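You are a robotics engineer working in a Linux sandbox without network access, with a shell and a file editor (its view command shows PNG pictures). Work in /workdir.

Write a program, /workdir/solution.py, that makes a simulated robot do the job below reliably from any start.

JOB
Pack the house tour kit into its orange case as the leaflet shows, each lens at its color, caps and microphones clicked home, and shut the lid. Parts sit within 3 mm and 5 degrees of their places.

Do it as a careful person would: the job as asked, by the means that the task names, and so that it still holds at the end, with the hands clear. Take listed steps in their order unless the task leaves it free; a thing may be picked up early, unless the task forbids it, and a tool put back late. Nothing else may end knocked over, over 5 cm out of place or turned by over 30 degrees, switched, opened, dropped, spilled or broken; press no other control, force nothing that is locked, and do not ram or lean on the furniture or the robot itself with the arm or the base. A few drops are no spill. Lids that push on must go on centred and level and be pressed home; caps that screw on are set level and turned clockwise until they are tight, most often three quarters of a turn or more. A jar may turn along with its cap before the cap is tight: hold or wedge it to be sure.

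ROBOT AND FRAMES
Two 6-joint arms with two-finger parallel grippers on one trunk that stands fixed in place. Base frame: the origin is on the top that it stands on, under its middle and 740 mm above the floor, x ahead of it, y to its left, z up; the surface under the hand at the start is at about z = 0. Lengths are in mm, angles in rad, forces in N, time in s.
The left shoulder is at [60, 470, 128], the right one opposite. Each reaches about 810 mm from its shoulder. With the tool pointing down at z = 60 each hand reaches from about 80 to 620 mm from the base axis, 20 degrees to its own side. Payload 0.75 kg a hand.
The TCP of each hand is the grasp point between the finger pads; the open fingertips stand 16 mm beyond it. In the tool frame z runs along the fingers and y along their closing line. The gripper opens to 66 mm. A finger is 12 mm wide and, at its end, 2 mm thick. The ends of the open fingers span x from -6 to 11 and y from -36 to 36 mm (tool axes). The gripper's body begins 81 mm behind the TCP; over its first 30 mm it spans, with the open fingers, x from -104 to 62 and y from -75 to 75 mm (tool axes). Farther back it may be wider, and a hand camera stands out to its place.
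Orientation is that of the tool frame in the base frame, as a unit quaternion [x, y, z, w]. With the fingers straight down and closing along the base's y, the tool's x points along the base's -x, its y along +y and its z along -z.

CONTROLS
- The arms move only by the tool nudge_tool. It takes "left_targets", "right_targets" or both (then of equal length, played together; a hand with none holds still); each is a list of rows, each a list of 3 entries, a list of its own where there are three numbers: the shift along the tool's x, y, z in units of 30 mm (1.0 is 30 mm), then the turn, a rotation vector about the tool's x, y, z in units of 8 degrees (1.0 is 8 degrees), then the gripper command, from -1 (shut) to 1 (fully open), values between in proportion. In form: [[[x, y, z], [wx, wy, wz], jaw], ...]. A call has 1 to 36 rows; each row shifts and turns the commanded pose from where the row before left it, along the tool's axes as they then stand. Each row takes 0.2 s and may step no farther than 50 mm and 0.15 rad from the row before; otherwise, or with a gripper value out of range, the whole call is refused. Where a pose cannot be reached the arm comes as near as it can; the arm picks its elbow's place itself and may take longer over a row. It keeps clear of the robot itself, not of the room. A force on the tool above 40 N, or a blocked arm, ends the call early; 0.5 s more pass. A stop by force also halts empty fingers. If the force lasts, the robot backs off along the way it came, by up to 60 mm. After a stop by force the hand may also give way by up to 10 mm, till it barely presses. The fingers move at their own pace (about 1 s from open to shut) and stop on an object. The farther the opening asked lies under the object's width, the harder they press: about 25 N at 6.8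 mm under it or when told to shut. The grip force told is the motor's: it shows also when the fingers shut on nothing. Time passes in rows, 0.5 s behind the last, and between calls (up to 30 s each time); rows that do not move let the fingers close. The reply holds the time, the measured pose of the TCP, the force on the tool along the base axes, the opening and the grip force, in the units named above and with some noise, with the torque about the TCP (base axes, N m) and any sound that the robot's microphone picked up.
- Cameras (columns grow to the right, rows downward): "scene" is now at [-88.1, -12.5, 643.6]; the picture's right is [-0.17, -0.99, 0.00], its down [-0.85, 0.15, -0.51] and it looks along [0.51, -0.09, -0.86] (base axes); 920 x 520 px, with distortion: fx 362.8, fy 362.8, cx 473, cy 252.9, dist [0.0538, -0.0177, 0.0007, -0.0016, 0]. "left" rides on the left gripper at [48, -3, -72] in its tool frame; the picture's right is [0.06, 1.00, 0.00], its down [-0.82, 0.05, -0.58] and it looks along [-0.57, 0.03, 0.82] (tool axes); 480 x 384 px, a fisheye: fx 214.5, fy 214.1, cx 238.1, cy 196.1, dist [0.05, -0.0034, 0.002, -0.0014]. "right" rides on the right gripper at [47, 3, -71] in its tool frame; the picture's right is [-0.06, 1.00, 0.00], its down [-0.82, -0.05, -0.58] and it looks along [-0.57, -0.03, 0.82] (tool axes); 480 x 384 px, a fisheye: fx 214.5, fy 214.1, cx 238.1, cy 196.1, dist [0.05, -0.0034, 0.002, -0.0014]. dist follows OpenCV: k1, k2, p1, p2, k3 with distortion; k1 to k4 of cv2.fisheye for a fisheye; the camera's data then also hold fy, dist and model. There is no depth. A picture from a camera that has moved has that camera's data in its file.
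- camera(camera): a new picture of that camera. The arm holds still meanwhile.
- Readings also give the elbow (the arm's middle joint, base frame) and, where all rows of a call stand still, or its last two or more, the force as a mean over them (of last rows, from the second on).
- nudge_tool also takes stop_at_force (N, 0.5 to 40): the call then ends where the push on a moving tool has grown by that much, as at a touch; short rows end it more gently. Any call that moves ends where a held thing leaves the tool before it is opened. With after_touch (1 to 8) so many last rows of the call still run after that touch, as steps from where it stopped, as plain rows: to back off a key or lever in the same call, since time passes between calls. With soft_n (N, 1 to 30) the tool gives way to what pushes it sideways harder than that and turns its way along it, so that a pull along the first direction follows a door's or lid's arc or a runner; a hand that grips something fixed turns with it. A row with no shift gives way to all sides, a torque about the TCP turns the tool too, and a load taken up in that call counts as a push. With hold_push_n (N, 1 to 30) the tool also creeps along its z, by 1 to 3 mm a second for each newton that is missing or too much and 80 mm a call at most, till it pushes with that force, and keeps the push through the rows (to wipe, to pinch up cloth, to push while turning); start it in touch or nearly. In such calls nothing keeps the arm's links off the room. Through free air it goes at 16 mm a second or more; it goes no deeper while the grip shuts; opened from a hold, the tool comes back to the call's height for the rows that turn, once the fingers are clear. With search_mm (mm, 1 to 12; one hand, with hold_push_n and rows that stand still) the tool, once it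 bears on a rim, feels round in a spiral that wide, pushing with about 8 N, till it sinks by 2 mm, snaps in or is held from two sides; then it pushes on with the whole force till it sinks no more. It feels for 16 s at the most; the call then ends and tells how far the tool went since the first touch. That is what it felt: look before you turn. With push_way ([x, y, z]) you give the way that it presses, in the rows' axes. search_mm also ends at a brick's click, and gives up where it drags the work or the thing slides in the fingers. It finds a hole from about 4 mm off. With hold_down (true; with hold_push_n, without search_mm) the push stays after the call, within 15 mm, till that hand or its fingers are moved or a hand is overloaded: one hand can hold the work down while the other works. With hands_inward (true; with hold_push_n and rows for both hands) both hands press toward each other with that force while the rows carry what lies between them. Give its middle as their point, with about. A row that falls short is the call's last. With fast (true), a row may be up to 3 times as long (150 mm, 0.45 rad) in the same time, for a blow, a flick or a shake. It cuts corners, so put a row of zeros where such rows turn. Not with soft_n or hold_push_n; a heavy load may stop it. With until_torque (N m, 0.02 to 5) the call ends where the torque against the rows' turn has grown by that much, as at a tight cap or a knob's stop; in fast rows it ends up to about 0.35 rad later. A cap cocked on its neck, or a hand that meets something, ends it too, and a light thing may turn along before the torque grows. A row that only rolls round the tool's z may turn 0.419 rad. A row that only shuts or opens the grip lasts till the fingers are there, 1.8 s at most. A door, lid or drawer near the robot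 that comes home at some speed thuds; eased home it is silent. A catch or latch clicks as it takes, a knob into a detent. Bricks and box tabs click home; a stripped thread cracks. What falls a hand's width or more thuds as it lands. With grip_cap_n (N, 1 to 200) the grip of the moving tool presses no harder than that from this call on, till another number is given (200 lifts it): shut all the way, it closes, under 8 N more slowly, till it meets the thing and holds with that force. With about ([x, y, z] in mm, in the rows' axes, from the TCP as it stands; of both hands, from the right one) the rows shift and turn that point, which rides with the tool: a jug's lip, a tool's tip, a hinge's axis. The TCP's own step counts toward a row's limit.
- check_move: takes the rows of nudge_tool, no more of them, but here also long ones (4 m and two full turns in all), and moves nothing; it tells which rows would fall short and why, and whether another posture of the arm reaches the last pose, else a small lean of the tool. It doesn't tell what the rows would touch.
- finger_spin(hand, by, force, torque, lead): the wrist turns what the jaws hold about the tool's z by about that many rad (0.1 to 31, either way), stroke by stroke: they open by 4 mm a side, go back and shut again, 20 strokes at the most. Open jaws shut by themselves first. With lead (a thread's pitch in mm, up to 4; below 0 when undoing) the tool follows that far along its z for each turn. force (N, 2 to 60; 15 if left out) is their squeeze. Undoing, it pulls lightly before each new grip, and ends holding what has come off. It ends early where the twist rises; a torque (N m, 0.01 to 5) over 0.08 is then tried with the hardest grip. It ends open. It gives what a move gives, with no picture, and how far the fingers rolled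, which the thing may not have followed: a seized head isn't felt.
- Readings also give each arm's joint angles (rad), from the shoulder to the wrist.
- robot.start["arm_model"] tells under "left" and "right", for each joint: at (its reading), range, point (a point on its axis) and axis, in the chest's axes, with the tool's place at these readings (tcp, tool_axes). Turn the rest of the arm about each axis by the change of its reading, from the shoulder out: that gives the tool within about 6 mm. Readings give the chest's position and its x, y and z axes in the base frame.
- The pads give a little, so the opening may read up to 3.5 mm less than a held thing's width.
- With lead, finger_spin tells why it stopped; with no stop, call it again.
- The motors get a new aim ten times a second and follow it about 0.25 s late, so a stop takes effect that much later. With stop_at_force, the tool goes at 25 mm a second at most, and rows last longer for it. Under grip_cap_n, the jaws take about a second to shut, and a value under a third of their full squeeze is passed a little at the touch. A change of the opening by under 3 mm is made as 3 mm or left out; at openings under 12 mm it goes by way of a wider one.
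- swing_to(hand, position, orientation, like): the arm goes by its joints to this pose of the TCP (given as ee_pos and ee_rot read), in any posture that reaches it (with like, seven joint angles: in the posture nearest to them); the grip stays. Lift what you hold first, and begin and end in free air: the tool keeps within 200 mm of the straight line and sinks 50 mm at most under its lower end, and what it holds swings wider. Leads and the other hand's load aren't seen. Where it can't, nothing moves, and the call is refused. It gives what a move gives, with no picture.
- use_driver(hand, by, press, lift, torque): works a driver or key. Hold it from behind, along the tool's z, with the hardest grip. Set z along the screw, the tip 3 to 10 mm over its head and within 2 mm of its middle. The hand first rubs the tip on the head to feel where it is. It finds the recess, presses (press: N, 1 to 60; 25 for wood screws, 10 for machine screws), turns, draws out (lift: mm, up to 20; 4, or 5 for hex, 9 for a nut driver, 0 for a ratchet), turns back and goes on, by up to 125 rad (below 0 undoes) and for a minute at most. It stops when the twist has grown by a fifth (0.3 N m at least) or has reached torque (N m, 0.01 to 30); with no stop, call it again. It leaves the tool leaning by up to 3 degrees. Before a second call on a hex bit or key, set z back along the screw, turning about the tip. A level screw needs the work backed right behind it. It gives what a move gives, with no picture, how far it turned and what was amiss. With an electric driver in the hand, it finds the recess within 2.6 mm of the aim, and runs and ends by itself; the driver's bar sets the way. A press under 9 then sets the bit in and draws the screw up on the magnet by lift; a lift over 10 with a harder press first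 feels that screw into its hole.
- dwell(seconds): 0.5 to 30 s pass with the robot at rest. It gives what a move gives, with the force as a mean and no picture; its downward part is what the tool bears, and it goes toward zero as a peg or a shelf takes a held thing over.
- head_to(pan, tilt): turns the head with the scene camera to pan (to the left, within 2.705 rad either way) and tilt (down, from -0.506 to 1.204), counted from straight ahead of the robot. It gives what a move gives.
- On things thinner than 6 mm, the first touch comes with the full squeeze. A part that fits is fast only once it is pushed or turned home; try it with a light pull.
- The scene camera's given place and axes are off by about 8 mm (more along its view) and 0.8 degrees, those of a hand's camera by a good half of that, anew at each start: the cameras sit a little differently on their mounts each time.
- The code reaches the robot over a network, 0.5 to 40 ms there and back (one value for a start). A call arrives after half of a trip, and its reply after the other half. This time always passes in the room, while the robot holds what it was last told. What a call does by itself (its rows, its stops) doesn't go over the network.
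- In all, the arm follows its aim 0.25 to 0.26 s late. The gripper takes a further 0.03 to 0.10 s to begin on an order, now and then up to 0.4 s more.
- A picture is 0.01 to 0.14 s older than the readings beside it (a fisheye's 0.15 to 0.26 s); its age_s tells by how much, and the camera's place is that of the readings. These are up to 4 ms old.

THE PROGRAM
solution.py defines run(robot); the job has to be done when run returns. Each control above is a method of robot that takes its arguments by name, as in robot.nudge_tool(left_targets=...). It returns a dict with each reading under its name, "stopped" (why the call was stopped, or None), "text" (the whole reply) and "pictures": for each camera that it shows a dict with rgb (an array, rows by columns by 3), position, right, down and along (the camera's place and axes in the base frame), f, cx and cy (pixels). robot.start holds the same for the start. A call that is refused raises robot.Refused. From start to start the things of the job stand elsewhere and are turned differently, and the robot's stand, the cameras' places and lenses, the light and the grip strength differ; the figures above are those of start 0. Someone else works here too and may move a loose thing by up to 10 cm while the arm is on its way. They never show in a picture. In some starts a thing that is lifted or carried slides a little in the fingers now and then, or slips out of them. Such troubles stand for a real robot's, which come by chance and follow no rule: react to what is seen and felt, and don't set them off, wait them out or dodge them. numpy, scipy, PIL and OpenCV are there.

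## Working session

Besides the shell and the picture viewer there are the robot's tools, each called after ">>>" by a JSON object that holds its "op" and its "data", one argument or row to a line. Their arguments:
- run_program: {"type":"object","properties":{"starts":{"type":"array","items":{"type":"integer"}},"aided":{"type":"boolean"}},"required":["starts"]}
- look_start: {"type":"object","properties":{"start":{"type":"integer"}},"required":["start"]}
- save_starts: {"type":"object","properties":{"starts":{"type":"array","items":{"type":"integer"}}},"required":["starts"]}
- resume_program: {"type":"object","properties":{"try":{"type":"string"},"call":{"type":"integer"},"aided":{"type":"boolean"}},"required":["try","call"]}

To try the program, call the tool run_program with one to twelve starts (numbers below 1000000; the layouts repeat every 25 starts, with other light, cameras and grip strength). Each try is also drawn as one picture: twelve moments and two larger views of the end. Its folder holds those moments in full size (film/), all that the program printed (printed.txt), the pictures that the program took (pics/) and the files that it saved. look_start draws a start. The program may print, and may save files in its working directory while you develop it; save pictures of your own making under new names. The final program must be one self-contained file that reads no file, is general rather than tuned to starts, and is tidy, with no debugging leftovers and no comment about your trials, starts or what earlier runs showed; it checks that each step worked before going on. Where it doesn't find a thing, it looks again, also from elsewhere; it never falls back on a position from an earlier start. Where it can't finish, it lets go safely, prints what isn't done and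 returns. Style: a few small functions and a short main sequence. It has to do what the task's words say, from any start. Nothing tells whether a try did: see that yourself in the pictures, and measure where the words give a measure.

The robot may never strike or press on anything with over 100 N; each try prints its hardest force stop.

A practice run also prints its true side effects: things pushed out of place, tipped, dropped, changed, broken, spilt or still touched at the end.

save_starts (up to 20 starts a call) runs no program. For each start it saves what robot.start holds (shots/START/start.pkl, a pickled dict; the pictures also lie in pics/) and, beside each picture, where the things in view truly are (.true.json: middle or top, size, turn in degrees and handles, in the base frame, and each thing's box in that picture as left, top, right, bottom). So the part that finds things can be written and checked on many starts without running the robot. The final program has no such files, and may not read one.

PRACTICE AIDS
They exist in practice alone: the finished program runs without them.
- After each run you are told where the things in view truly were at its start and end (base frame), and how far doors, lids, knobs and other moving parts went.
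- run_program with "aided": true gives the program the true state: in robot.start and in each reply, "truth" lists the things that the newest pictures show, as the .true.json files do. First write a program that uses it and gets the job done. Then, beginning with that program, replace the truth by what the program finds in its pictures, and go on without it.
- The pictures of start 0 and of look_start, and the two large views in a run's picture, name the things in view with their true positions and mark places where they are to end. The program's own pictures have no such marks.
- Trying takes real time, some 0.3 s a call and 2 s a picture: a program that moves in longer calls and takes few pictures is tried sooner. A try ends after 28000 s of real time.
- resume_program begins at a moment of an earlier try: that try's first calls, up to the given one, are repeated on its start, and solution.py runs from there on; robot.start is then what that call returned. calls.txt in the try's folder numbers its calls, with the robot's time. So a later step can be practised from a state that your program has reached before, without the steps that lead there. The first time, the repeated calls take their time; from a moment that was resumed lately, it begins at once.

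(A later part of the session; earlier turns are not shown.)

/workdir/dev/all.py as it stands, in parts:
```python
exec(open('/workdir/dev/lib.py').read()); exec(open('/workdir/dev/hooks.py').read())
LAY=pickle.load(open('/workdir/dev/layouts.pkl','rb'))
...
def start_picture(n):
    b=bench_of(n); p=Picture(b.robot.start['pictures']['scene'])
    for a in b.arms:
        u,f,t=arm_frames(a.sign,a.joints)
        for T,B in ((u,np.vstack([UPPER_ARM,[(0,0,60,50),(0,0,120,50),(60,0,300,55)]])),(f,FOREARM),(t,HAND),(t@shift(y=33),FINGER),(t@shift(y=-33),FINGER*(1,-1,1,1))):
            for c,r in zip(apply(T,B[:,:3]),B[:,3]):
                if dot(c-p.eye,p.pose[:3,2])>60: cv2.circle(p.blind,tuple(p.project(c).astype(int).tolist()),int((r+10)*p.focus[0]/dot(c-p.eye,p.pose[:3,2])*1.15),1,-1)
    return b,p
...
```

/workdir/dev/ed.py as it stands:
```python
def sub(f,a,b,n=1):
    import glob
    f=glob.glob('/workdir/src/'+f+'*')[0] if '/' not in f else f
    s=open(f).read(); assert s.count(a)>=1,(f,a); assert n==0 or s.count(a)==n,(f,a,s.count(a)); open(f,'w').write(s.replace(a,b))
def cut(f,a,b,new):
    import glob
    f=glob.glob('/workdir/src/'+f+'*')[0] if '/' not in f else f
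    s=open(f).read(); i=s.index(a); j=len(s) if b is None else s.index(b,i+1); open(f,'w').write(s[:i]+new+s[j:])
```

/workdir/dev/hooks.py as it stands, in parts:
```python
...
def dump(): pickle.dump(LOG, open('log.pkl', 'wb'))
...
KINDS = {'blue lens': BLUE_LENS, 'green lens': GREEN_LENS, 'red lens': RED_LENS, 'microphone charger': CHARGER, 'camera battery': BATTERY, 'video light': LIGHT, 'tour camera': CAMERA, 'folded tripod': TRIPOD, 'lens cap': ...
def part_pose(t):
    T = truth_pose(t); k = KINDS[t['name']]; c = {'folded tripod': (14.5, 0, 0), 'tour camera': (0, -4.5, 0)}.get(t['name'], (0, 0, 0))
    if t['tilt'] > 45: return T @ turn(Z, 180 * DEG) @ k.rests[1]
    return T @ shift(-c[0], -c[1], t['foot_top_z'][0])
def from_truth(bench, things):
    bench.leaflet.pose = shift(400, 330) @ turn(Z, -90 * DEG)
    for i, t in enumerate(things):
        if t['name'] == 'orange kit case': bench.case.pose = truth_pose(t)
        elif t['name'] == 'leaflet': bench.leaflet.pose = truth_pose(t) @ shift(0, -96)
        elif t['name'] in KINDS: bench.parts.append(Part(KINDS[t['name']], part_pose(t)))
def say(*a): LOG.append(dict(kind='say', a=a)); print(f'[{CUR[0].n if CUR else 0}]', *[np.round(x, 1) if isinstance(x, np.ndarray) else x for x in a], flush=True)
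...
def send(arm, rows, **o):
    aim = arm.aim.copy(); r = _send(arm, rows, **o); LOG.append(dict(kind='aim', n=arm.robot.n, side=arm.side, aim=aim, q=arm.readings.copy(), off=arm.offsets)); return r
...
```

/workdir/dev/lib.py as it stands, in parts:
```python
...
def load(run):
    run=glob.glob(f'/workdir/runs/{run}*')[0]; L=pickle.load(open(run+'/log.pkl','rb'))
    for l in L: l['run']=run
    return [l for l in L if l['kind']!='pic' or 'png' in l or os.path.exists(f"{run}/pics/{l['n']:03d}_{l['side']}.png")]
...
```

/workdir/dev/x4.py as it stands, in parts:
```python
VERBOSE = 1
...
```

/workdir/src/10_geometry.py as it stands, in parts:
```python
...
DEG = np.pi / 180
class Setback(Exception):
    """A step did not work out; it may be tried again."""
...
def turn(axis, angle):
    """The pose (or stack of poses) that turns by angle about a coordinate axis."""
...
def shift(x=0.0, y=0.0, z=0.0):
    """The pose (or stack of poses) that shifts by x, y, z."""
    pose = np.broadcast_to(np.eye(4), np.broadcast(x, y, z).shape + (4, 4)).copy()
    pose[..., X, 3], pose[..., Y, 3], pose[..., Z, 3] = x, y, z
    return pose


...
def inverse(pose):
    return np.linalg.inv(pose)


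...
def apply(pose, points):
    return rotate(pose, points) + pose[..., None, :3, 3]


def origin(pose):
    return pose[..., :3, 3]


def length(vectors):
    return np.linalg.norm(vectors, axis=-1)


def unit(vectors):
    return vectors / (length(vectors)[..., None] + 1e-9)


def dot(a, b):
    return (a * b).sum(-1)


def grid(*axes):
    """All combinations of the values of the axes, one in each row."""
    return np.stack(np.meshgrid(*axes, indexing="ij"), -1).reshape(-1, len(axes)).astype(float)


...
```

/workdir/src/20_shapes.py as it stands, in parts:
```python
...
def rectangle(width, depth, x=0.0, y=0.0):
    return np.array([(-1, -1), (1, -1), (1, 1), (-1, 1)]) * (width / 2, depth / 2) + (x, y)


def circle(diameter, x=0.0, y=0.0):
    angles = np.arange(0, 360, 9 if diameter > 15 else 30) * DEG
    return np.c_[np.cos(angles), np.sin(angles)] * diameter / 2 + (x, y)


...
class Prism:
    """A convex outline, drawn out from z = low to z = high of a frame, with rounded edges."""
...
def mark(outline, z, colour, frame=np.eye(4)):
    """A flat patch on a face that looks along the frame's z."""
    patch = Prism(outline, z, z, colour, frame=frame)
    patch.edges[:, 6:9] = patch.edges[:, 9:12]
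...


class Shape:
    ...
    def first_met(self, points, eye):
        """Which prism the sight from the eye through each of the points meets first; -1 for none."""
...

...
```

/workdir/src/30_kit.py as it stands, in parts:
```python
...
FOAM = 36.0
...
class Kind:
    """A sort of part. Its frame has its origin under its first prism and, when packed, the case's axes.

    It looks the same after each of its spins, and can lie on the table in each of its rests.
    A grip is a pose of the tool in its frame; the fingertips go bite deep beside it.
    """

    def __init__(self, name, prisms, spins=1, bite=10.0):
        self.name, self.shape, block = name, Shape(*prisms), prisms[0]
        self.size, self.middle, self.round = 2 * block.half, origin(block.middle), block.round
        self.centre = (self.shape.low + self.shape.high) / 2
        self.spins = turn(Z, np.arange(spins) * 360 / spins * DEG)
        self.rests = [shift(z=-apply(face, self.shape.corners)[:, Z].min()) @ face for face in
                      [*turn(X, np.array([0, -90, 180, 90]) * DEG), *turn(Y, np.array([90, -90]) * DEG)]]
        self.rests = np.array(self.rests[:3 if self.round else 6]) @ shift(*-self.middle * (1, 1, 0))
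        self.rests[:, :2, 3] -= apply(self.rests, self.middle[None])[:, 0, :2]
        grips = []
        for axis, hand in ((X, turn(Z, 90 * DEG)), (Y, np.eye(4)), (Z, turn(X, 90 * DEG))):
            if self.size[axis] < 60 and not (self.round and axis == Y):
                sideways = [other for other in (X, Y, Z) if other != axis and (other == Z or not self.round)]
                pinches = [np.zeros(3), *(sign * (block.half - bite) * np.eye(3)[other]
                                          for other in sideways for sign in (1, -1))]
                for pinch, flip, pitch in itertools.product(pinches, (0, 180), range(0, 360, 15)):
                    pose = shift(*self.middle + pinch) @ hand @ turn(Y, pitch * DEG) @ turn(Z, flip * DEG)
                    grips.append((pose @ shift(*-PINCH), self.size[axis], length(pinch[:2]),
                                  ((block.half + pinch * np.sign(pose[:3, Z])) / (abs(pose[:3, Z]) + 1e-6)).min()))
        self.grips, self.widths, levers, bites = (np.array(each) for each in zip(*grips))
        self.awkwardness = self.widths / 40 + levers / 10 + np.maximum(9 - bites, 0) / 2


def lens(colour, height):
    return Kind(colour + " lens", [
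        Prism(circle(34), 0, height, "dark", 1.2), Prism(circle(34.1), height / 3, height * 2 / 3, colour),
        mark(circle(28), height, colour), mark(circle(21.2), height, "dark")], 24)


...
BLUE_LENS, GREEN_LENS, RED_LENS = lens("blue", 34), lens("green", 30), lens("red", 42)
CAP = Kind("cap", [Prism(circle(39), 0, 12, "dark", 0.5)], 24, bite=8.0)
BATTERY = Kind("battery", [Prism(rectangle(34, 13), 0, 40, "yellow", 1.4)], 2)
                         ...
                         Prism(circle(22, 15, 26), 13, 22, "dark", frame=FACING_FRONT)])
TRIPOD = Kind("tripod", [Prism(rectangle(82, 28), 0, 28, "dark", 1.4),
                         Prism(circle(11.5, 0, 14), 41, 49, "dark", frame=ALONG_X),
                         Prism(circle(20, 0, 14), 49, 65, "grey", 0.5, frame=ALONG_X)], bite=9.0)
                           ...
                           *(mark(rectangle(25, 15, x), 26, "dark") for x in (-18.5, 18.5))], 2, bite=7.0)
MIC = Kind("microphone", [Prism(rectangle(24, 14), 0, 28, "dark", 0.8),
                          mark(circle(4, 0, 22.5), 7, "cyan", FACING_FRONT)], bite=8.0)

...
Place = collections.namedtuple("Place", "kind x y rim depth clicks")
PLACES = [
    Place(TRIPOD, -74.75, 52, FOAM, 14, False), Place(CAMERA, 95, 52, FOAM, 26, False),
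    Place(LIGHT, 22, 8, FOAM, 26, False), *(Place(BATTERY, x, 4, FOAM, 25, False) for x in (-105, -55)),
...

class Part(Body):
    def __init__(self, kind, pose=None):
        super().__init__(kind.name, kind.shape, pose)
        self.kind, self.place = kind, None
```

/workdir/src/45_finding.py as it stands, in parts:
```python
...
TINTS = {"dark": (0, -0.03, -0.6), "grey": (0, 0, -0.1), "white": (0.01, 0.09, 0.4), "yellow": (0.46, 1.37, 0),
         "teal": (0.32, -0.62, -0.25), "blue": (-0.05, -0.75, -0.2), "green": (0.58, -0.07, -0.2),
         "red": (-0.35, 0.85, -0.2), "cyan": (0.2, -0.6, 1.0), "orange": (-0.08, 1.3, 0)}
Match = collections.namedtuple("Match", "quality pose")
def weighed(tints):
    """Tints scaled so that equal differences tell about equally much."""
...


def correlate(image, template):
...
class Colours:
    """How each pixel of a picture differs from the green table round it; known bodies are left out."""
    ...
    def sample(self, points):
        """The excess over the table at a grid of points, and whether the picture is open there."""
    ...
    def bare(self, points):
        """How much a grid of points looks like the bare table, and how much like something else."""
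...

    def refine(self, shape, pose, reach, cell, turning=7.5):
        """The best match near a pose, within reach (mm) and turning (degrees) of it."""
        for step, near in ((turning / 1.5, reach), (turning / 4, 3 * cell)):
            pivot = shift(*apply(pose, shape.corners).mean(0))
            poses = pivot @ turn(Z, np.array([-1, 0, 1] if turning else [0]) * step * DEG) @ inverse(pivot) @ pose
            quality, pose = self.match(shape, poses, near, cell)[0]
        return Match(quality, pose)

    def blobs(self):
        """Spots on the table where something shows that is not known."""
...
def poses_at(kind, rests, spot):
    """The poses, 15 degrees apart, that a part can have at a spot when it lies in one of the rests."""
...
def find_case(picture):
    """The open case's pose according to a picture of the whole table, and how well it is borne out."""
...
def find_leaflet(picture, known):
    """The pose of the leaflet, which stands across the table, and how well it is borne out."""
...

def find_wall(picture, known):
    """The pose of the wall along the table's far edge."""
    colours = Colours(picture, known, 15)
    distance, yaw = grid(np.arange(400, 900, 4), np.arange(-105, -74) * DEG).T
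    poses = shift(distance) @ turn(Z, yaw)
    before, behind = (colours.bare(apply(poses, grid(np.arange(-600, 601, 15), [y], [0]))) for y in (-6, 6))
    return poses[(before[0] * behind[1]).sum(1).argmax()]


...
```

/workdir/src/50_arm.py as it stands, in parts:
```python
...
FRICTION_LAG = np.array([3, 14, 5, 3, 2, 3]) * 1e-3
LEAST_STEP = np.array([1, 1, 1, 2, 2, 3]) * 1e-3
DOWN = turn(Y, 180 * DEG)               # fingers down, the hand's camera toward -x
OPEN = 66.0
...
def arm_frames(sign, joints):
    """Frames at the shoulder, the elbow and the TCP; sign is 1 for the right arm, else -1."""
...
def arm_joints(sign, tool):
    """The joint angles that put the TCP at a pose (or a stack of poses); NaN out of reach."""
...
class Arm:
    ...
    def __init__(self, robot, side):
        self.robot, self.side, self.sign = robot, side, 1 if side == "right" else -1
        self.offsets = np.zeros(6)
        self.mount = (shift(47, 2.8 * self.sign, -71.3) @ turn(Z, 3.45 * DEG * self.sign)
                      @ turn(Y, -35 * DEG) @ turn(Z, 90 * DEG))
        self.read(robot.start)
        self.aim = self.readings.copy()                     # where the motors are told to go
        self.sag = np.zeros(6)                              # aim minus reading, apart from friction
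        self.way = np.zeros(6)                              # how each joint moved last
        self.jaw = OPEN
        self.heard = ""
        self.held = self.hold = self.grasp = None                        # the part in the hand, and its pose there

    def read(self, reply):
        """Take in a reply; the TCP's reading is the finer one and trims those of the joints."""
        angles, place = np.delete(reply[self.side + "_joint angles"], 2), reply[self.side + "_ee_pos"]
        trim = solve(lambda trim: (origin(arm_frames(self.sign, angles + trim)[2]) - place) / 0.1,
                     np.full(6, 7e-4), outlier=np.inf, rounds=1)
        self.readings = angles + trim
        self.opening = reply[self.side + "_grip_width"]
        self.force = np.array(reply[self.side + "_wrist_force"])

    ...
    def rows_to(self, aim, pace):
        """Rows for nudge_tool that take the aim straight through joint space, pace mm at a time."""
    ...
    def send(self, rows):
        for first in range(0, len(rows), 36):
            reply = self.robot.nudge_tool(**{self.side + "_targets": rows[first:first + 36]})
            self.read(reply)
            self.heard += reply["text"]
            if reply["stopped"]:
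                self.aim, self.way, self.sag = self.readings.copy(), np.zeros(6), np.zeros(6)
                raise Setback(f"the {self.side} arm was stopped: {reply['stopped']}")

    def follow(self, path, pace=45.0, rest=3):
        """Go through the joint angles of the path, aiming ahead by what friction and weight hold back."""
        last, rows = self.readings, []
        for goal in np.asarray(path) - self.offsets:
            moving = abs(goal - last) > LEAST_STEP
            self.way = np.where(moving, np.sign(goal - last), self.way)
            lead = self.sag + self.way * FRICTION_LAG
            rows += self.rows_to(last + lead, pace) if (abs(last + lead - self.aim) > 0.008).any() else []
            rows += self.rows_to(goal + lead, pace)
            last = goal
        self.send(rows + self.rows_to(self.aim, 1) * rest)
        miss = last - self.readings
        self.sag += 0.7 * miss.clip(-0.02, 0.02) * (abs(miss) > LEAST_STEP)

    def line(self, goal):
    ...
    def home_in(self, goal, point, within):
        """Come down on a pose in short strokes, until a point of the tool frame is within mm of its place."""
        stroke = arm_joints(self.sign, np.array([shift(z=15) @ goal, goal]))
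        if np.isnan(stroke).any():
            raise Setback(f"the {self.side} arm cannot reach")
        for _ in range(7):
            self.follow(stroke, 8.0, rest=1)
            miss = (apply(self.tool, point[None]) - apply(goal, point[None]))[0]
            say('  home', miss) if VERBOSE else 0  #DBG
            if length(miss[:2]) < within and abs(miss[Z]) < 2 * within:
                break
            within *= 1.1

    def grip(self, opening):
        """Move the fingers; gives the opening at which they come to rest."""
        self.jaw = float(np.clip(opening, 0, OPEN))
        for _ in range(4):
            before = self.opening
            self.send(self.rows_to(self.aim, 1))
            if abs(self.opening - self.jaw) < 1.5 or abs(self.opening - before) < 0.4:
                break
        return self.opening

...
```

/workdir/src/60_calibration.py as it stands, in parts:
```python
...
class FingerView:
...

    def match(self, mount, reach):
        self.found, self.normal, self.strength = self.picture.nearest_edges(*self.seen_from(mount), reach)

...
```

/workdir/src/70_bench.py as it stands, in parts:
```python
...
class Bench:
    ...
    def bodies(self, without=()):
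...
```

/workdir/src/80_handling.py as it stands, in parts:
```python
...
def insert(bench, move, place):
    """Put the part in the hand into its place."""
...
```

```bash
cd /workdir
python3 - <<'E'
exec(open('dev/ed.py').read())
sub('50_','''LEAST_STEP = np.array([1, 1, 1, 2, 2, 3]) * 1e-3
''','''USUAL_SAG = np.array([0, -8, -14, 0, 2, 0]) * 1e-3
''')
cut('50_','        self.sag = np.zeros(6) ','        self.jaw = OPEN','''        self.sag = USUAL_SAG.copy()                         # aim minus reading, apart from friction
        self.unloaded = self.force                          # the force that is read in free air
''')
cut('50_','        self.heard = ""','    def read(self','''        self.heard = ""
        self.held = None                                    # the part in the hand
        self.hold = self.grasp = None                       # its pose in the tool frame: seen, and as gripped

''')
sub('50_','self.aim, self.way, self.sag = self.readings.copy(), np.zeros(6), np.zeros(6)','self.aim = self.readings.copy()')
sub('50_','self.force = np.array(reply[self.side + "_wrist_force"])','self.force = reply[self.side + "_wrist_force"][Z]')
sub('50_','''            moving = abs(goal - last) > LEAST_STEP
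            self.way = np.where(moving, np.sign(goal - last), self.way)
            lead = self.sag + self.way * FRICTION_LAG
''','''            lead = self.sag + np.sign(goal - last) * (abs(goal - last) > 0.003) * FRICTION_LAG
''')
sub('50_','''        miss = last - self.readings
        self.sag += 0.7 * miss.clip(-0.02, 0.02) * (abs(miss) > LEAST_STEP)
''','''        self.sag += (0.45, 0.7, 0.7, 0.45, 0.7, 0.45) * (last - self.readings).clip(-0.015, 0.015)
        self.unloaded = self.force

    def reset_aim(self):
        """Tell the motors outright to go to the aim, so that it is known exactly again."""
        tool = arm_frames(self.sign, self.aim)[2]
        self.read(self.robot.swing_to(hand=self.side, position=origin(tool).tolist(),
                                      orientation=Rotation.from_matrix(tool[:3, :3]).as_quat().tolist(),
                                      like=np.insert(self.aim, 2, 0).tolist()))
''')
sub('50_','''    def grip(self, opening):''','''    def sink(self, depth, force, step=2.5):
        """Lower the hand step by step; tells whether it came to bear with the force, or snapped, on the way."""
        start, lead, self.heard = self.tool, self.aim - self.joints, ""
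        for gone in np.linspace(0, depth, 1 + int(np.ceil(max(depth, 0.1) / step)))[1:]:
            joints = arm_joints(self.sign, shift(z=-gone) @ start)
            if np.isnan(joints).any():
                raise Setback(f"the {self.side} arm cannot reach")
            self.send(self.rows_to(joints + lead, 10))
            say('  sink', round(gone, 1), origin(self.tool) - origin(start), round(self.force - self.unloaded, 1), extra(self.robot.last['text']))  #DBG
            if self.force - self.unloaded > force or self.snapped:
                return True
        return False

    @property
    def snapped(self):
        return "snap" in self.heard or "click" in self.heard

    def grip(self, opening):''')
sub('50_','''            say('  home', miss) if VERBOSE else 0  #DBG''','''            say('  home', miss)  #DBG''')

# ---- colours
cut('45_','    def match(self','    def refine','''    def screen(self, shape, poses, cell, border):
        """A grid of points, cell apart and square to the sight, over the shape at all of the poses."""
        corners = apply(poses, shape.corners).reshape(-1, 3) - self.picture.eye
        sight = corners.mean(0)
        aside = unit(np.cross(sight, (1e-6, 0, 1)))
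        axes = np.array([unit(np.cross(sight, aside)), aside]) * cell
        spread = abs(corners / (corners @ unit(sight)).clip(1)[:, None] @ axes.T).max(0) * length(sight) / cell ** 2
        half = (spread + 1).astype(int).clip(0, 120) + border
        return self.picture.eye + sight + (np.moveaxis(np.indices(2 * half + 1), 0, -1) - half) @ axes

    def paint(self, shape, pose, screen):
        """The excess that the shape at a pose would give on a screen, and where it covers that."""
        eye = self.picture.eye
        local = apply(inverse(pose), np.vstack([screen.reshape(-1, 3), eye]))
        met = shape.first_met(local[:-1], local[-1]).reshape(screen.shape[:2])
        palette = np.array([*(weighed(TINTS[prism.colour]) - self.table for prism in shape.prisms), (0, 0, 0)])
        pixel = length(screen.mean((0, 1)) - eye) / self.picture.focus[0] / length(screen[0, 1] - screen[0, 0])
        return cv2.GaussianBlur(palette[met], (0, 0), np.hypot(1.1 * pixel, 0.4)), np.uint8(met >= 0)

    def match(self, shape, poses, reach, cell):
        """For each of the poses, the best match of the shape within reach (mm) of it, sideways.

        The quality is 1 where all of the shape shows in its colours with the table all round it.
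        """
        rim, extra = 1 + int(np.cbrt((shape.high - shape.low).prod()) / 5 / cell), int(reach / cell)
        screen = self.screen(shape, poses, cell, rim + extra)
        excess, open_ = self.sample(screen)
        excess *= open_[..., None]
        sights = screen - self.picture.eye
        sight, (rows, columns) = sights.mean((0, 1)), np.array(open_.shape) - 2 * extra
        matches = []
        for pose in poses:
            template, covered = self.paint(shape, pose, screen[extra:, extra:][:rows, :columns])
            window = cv2.dilate(covered, cv2.getStructuringElement(cv2.MORPH_ELLIPSE, (2 * rim + 1,) * 2))
            quality = 2 * correlate(excess, template) / (
                correlate(dot(excess, excess), window) + correlate(0.25 + 0.75 * open_, dot(template, template)) + 1e-6)
            row, column = np.unravel_index(quality.argmax(), quality.shape)
            toward = sights[row + rows // 2, column + columns // 2]
            matches.append(Match(quality.max(), shift(*(toward * sight[Z] / min(toward[Z], -1) - sight)[:2]) @ pose))
        return sorted(matches, key=lambda match: -match.quality)

    def favours(self, shape, pose, other):
        """Near 1 if the shape plainly has the pose rather than the other, -1 if the reverse, 0 if that is hidden."""
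        screen = self.screen(shape, np.array([pose, other]), 0.7, 2)
        excess, open_ = self.sample(screen)
        one, two = (self.paint(shape, each, screen)[0] for each in (pose, other))
        contrast = (one - two) * open_[..., None]
        return 2 * dot(contrast, excess - (one + two) / 2).sum() / (dot(contrast, contrast).sum() + 1)

''')
cut('45_','def find_wall',None,'''def find_wall(picture, known, nearest):
    """The pose of the wall along the table's far edge, which is no nearer than so many mm."""
    colours = Colours(picture, known, 15)
    distance, yaw = grid(nearest + np.arange(0, 350, 4), np.arange(-102, -77) * DEG).T
    poses = shift(distance) @ turn(Z, yaw)
    before, behind = (colours.bare(apply(poses, grid(np.arange(-600, 601, 15), [y], [0]))) for y in (-7, 7))
    return poses[(before[0] * behind[1]).sum(1).argmax()]


def find_parts(colours, kinds, any_rest):
    """The parts of these kinds that lie on the table in a picture, the surest first."""
    candidates = []
    for spot in colours.blobs():
        matches = [(colours.match(kind.shape, poses_at(kind, kind.rests if kind in any_rest else kind.rests[[kind.usual]],
                                                       spot), 30, 2.5)[0], kind) for kind in kinds]
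        candidates += [Part(kind, *colours.refine(kind.shape, match.pose, 9, 1.5, 7.5 * (not kind.stands_round(match.pose))))
                       for match, kind in sorted(matches, key=lambda pair: -pair[0].quality)[:2] if match.quality > 0.5]
    found = []
    for part in sorted(candidates, key=lambda part: -part.quality):
        if part.quality > 0.6 and not any(part.overlaps(other) for other in found):
            found.append(part)
    return found
''')
sub('30_','def __init__(self, name, prisms, spins=1, bite=10.0):','def __init__(self, name, prisms, spins=1, bite=10.0, usual=0):')
sub('30_','''        self.centre = (self''','''        self.usual = usual
        self.centre = (self''')
sub('30_','''can lie on the table in each of its rests.
''','''can lie on the table in each of its rests,
    of which one is the usual one.
''')
sub('30_','''np.maximum(9 - bites, 0) / 2
''','''np.maximum(9 - bites, 0) / 2

    def stands_round(self, pose):
        return self.round and abs(pose[Z, Z]) > 0.9
''')
sub('30_','FACING_FRONT)], bite=8.0)','FACING_FRONT)], bite=8.0, usual=1)')
sub('30_','Place(TRIPOD, -74.75, 52, FOAM, 14, False)','Place(TRIPOD, -74.75, 52, FOAM, 16, False)')
sub('30_','Prism(rectangle(24, 14), 0, 28, "dark", 0.8)','Prism(rectangle(23.8, 13.8), 0, 27.8, "dark", 1.4)')
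sub('30_','Prism(circle(39), 0, 12, "dark", 0.5)','Prism(circle(38.8), 0, 12, "dark", 1.2)')
sub('30_','Prism(rectangle(82, 28), 0, 28, "dark", 1.4)','Prism(rectangle(81.6, 27.6), 0, 27.8, "dark", 1.5)')
sub('30_','mark(circle(28), height, colour)','mark(circle(29.2), height, colour)')
cut('30_','class Part(Body)',None,'''class Part(Body):
    """A part that has been seen: how well its colours matched, and the place that it is packed in."""

    def __init__(self, kind, quality, pose):
        super().__init__(kind.name, kind.shape, pose)
        self.kind, self.quality, self.place = kind, quality, None
        self.checked = False            # whether it was seen from close by, and which way it faces

    @property
    def centre(self):
        return apply(self.pose, self.kind.centre[None])[0]

    def overlaps(self, other):
        """Whether the two take up the same spot of the table."""
        outlines = [cv2.convexHull(np.float32(apply(part.pose, part.shape.corners)[:, :2])) for part in (self, other)]
        return cv2.intersectConvexConvex(*outlines)[0] > 0.2 * min(map(cv2.contourArea, outlines))
''')
sub('/workdir/dev/hooks.py',"Part(KINDS[t['name']], part_pose(t))","Part(KINDS[t['name']], 1, part_pose(t))")
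E
cat > /tmp/t.py <<'E'
exec(open('/workdir/dev/all.py').read())
lf=pickle.load(open('/workdir/dev/lf_found.pkl','rb')); F={}; ims=[]
for n in range(25):
    W=[]
    for m in (n,n+25):
        b,p=start_picture(m); tc=b.case.pose; b.parts=[]; b.case.pose,_=find_case(p); b.leaflet.pose=b.wall.pose=None
        b.leaflet.pose,s=find_leaflet(p,b.bodies()); b.wall.pose=find_wall(p,b.bodies(),b.leaflet.pose[0,3]+60); fix=tc@inverse(b.case.pose); F[n]=(fix@b.leaflet.pose,fix@b.wall.pose)
        W.append(f'lf {length(origin(F[n][0])-origin(lf[n])):.0f} s{s:.2f} wall {F[n][1][0,3]:.0f} {yaw(F[n][1]):.0f}')
    print(n,f'{lf[n][0,3]:.0f} {yaw(lf[n]):.0f}',*W,sep=' | ')
pickle.dump(F,open('/workdir/dev/leaflets.pkl','wb'))
E
python3 /tmp/t.py
```

```text
0 | 400 -89 | lf 6 s0.70 wall 783 -101 | lf 8 s0.65 wall 464 -100
1 | 474 -88 | lf 16 s0.70 wall 551 -100 | lf 17 s0.60 wall 545 -100
2 | 523 -91 | lf 14 s0.50 wall 728 -90 | lf 16 s0.70 wall 708 -89
3 | 514 -91 | lf 7 s0.46 wall 708 -102 | lf 7 s0.64 wall 767 -82
4 | 463 -91 | lf 12 s0.48 wall 693 -90 | lf 25 s0.43 wall 696 -91
5 | 530 -88 | lf 20 s0.80 wall 720 -95 | lf 26 s0.86 wall 699 -97
6 | 509 -81 | lf 15 s0.58 wall 839 -99 | lf 31 s0.83 wall 555 -95
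7 | 521 -91 | lf 11 s0.44 wall 820 -99 | lf 9 s0.56 wall 733 -90
8 | 485 -90 | lf 8 s0.63 wall 560 -96 | lf 11 s0.85 wall 588 -100
9 | 471 -94 | lf 16 s0.91 wall 681 -89 | lf 17 s0.59 wall 678 -89
10 | 507 -88 | lf 1 s0.74 wall 564 -82 | lf 706 s0.60 wall 380 -128
11 | 476 -91 | lf 9 s0.71 wall 764 -95 | lf 6 s0.83 wall 716 -89
12 | 483 -89 | lf 21 s0.63 wall 526 -85 | lf 21 s0.77 wall 546 -86
13 | 388 -91 | lf 774 s0.46 wall 54 89 | lf 7 s0.38 wall 446 -100
14 | 458 -94 | lf 16 s0.56 wall 734 -91 | lf 20 s0.48 wall 558 -102
15 | 528 -90 | lf 25 s0.79 wall 722 -89 | lf 25 s0.66 wall 722 -89
16 | 473 -90 | lf 1 s0.66 wall 656 -88 | lf 1 s0.79 wall 527 -102
17 | 474 -89 | lf 19 s0.62 wall 542 -102 | lf 28 s0.72 wall 567 -80
18 | 510 -89 | lf 11 s0.71 wall 732 -91 | lf 10 s0.61 wall 721 -90
19 | 439 -90 | lf 8 s0.68 wall 668 -90 | lf 6 s0.86 wall 663 -89
20 | 496 -94 | lf 5 s0.55 wall 559 -101 | lf 11 s0.59 wall 805 -99
21 | 452 -90 | lf 12 s0.58 wall 683 -90 | lf 13 s0.50 wall 672 -90
22 | 480 -91 | lf 17 s0.44 wall 709 -80 | lf 36 s0.56 wall 673 -98
23 | 518 -89 | lf 3 s0.86 wall 761 -95 | lf 541 s0.74 wall 375 -91
24 | 486 -95 | lf 5 s0.75 wall 705 -94 | lf 23 s0.55 wall 713 -96
```

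```bash
cd /workdir; ls; wc -l src/*.py dev/*.py
```

```text
build.py
dev
pics
runs
shots
solution.py
src
start0
v
    95 src/10_geometry.py
   114 src/20_shapes.py
   130 src/30_kit.py
   136 src/40_pictures.py
   174 src/45_finding.py
   188 src/50_arm.py
   125 src/55_room.py
    85 src/60_calibration.py
    92 src/70_bench.py
    70 src/75_planning.py
   140 src/80_handling.py
    23 dev/all.py
    29 dev/base0.py
    50 dev/base1.py
    14 dev/cam0.py
     8 dev/closeups.py
    41 dev/colours.py
    25 dev/depths.py
     8 dev/dettest.py
     8 dev/ed.py
    43 dev/finger_ba.py
    17 dev/fixedshow.py
    64 dev/foam_ba.py
    15 dev/holderr.py
    28 dev/holdset.py
    56 dev/hooks.py
    39 dev/kin_fit.py
    30 dev/lib.py
    29 dev/lidshow.py
     9 dev/maps.py
    16 dev/mont.py
    23 dev/parttest.py
    18 dev/plandiag.py
    17 dev/plantest.py
    21 dev/replay.py
    32 dev/shapefit.py
    14 dev/tmpl.py
    51 dev/vis0.py
    46 dev/x1.py
    15 dev/x2.py
    32 dev/x3.py
    19 dev/x4.py
  2189 total
```

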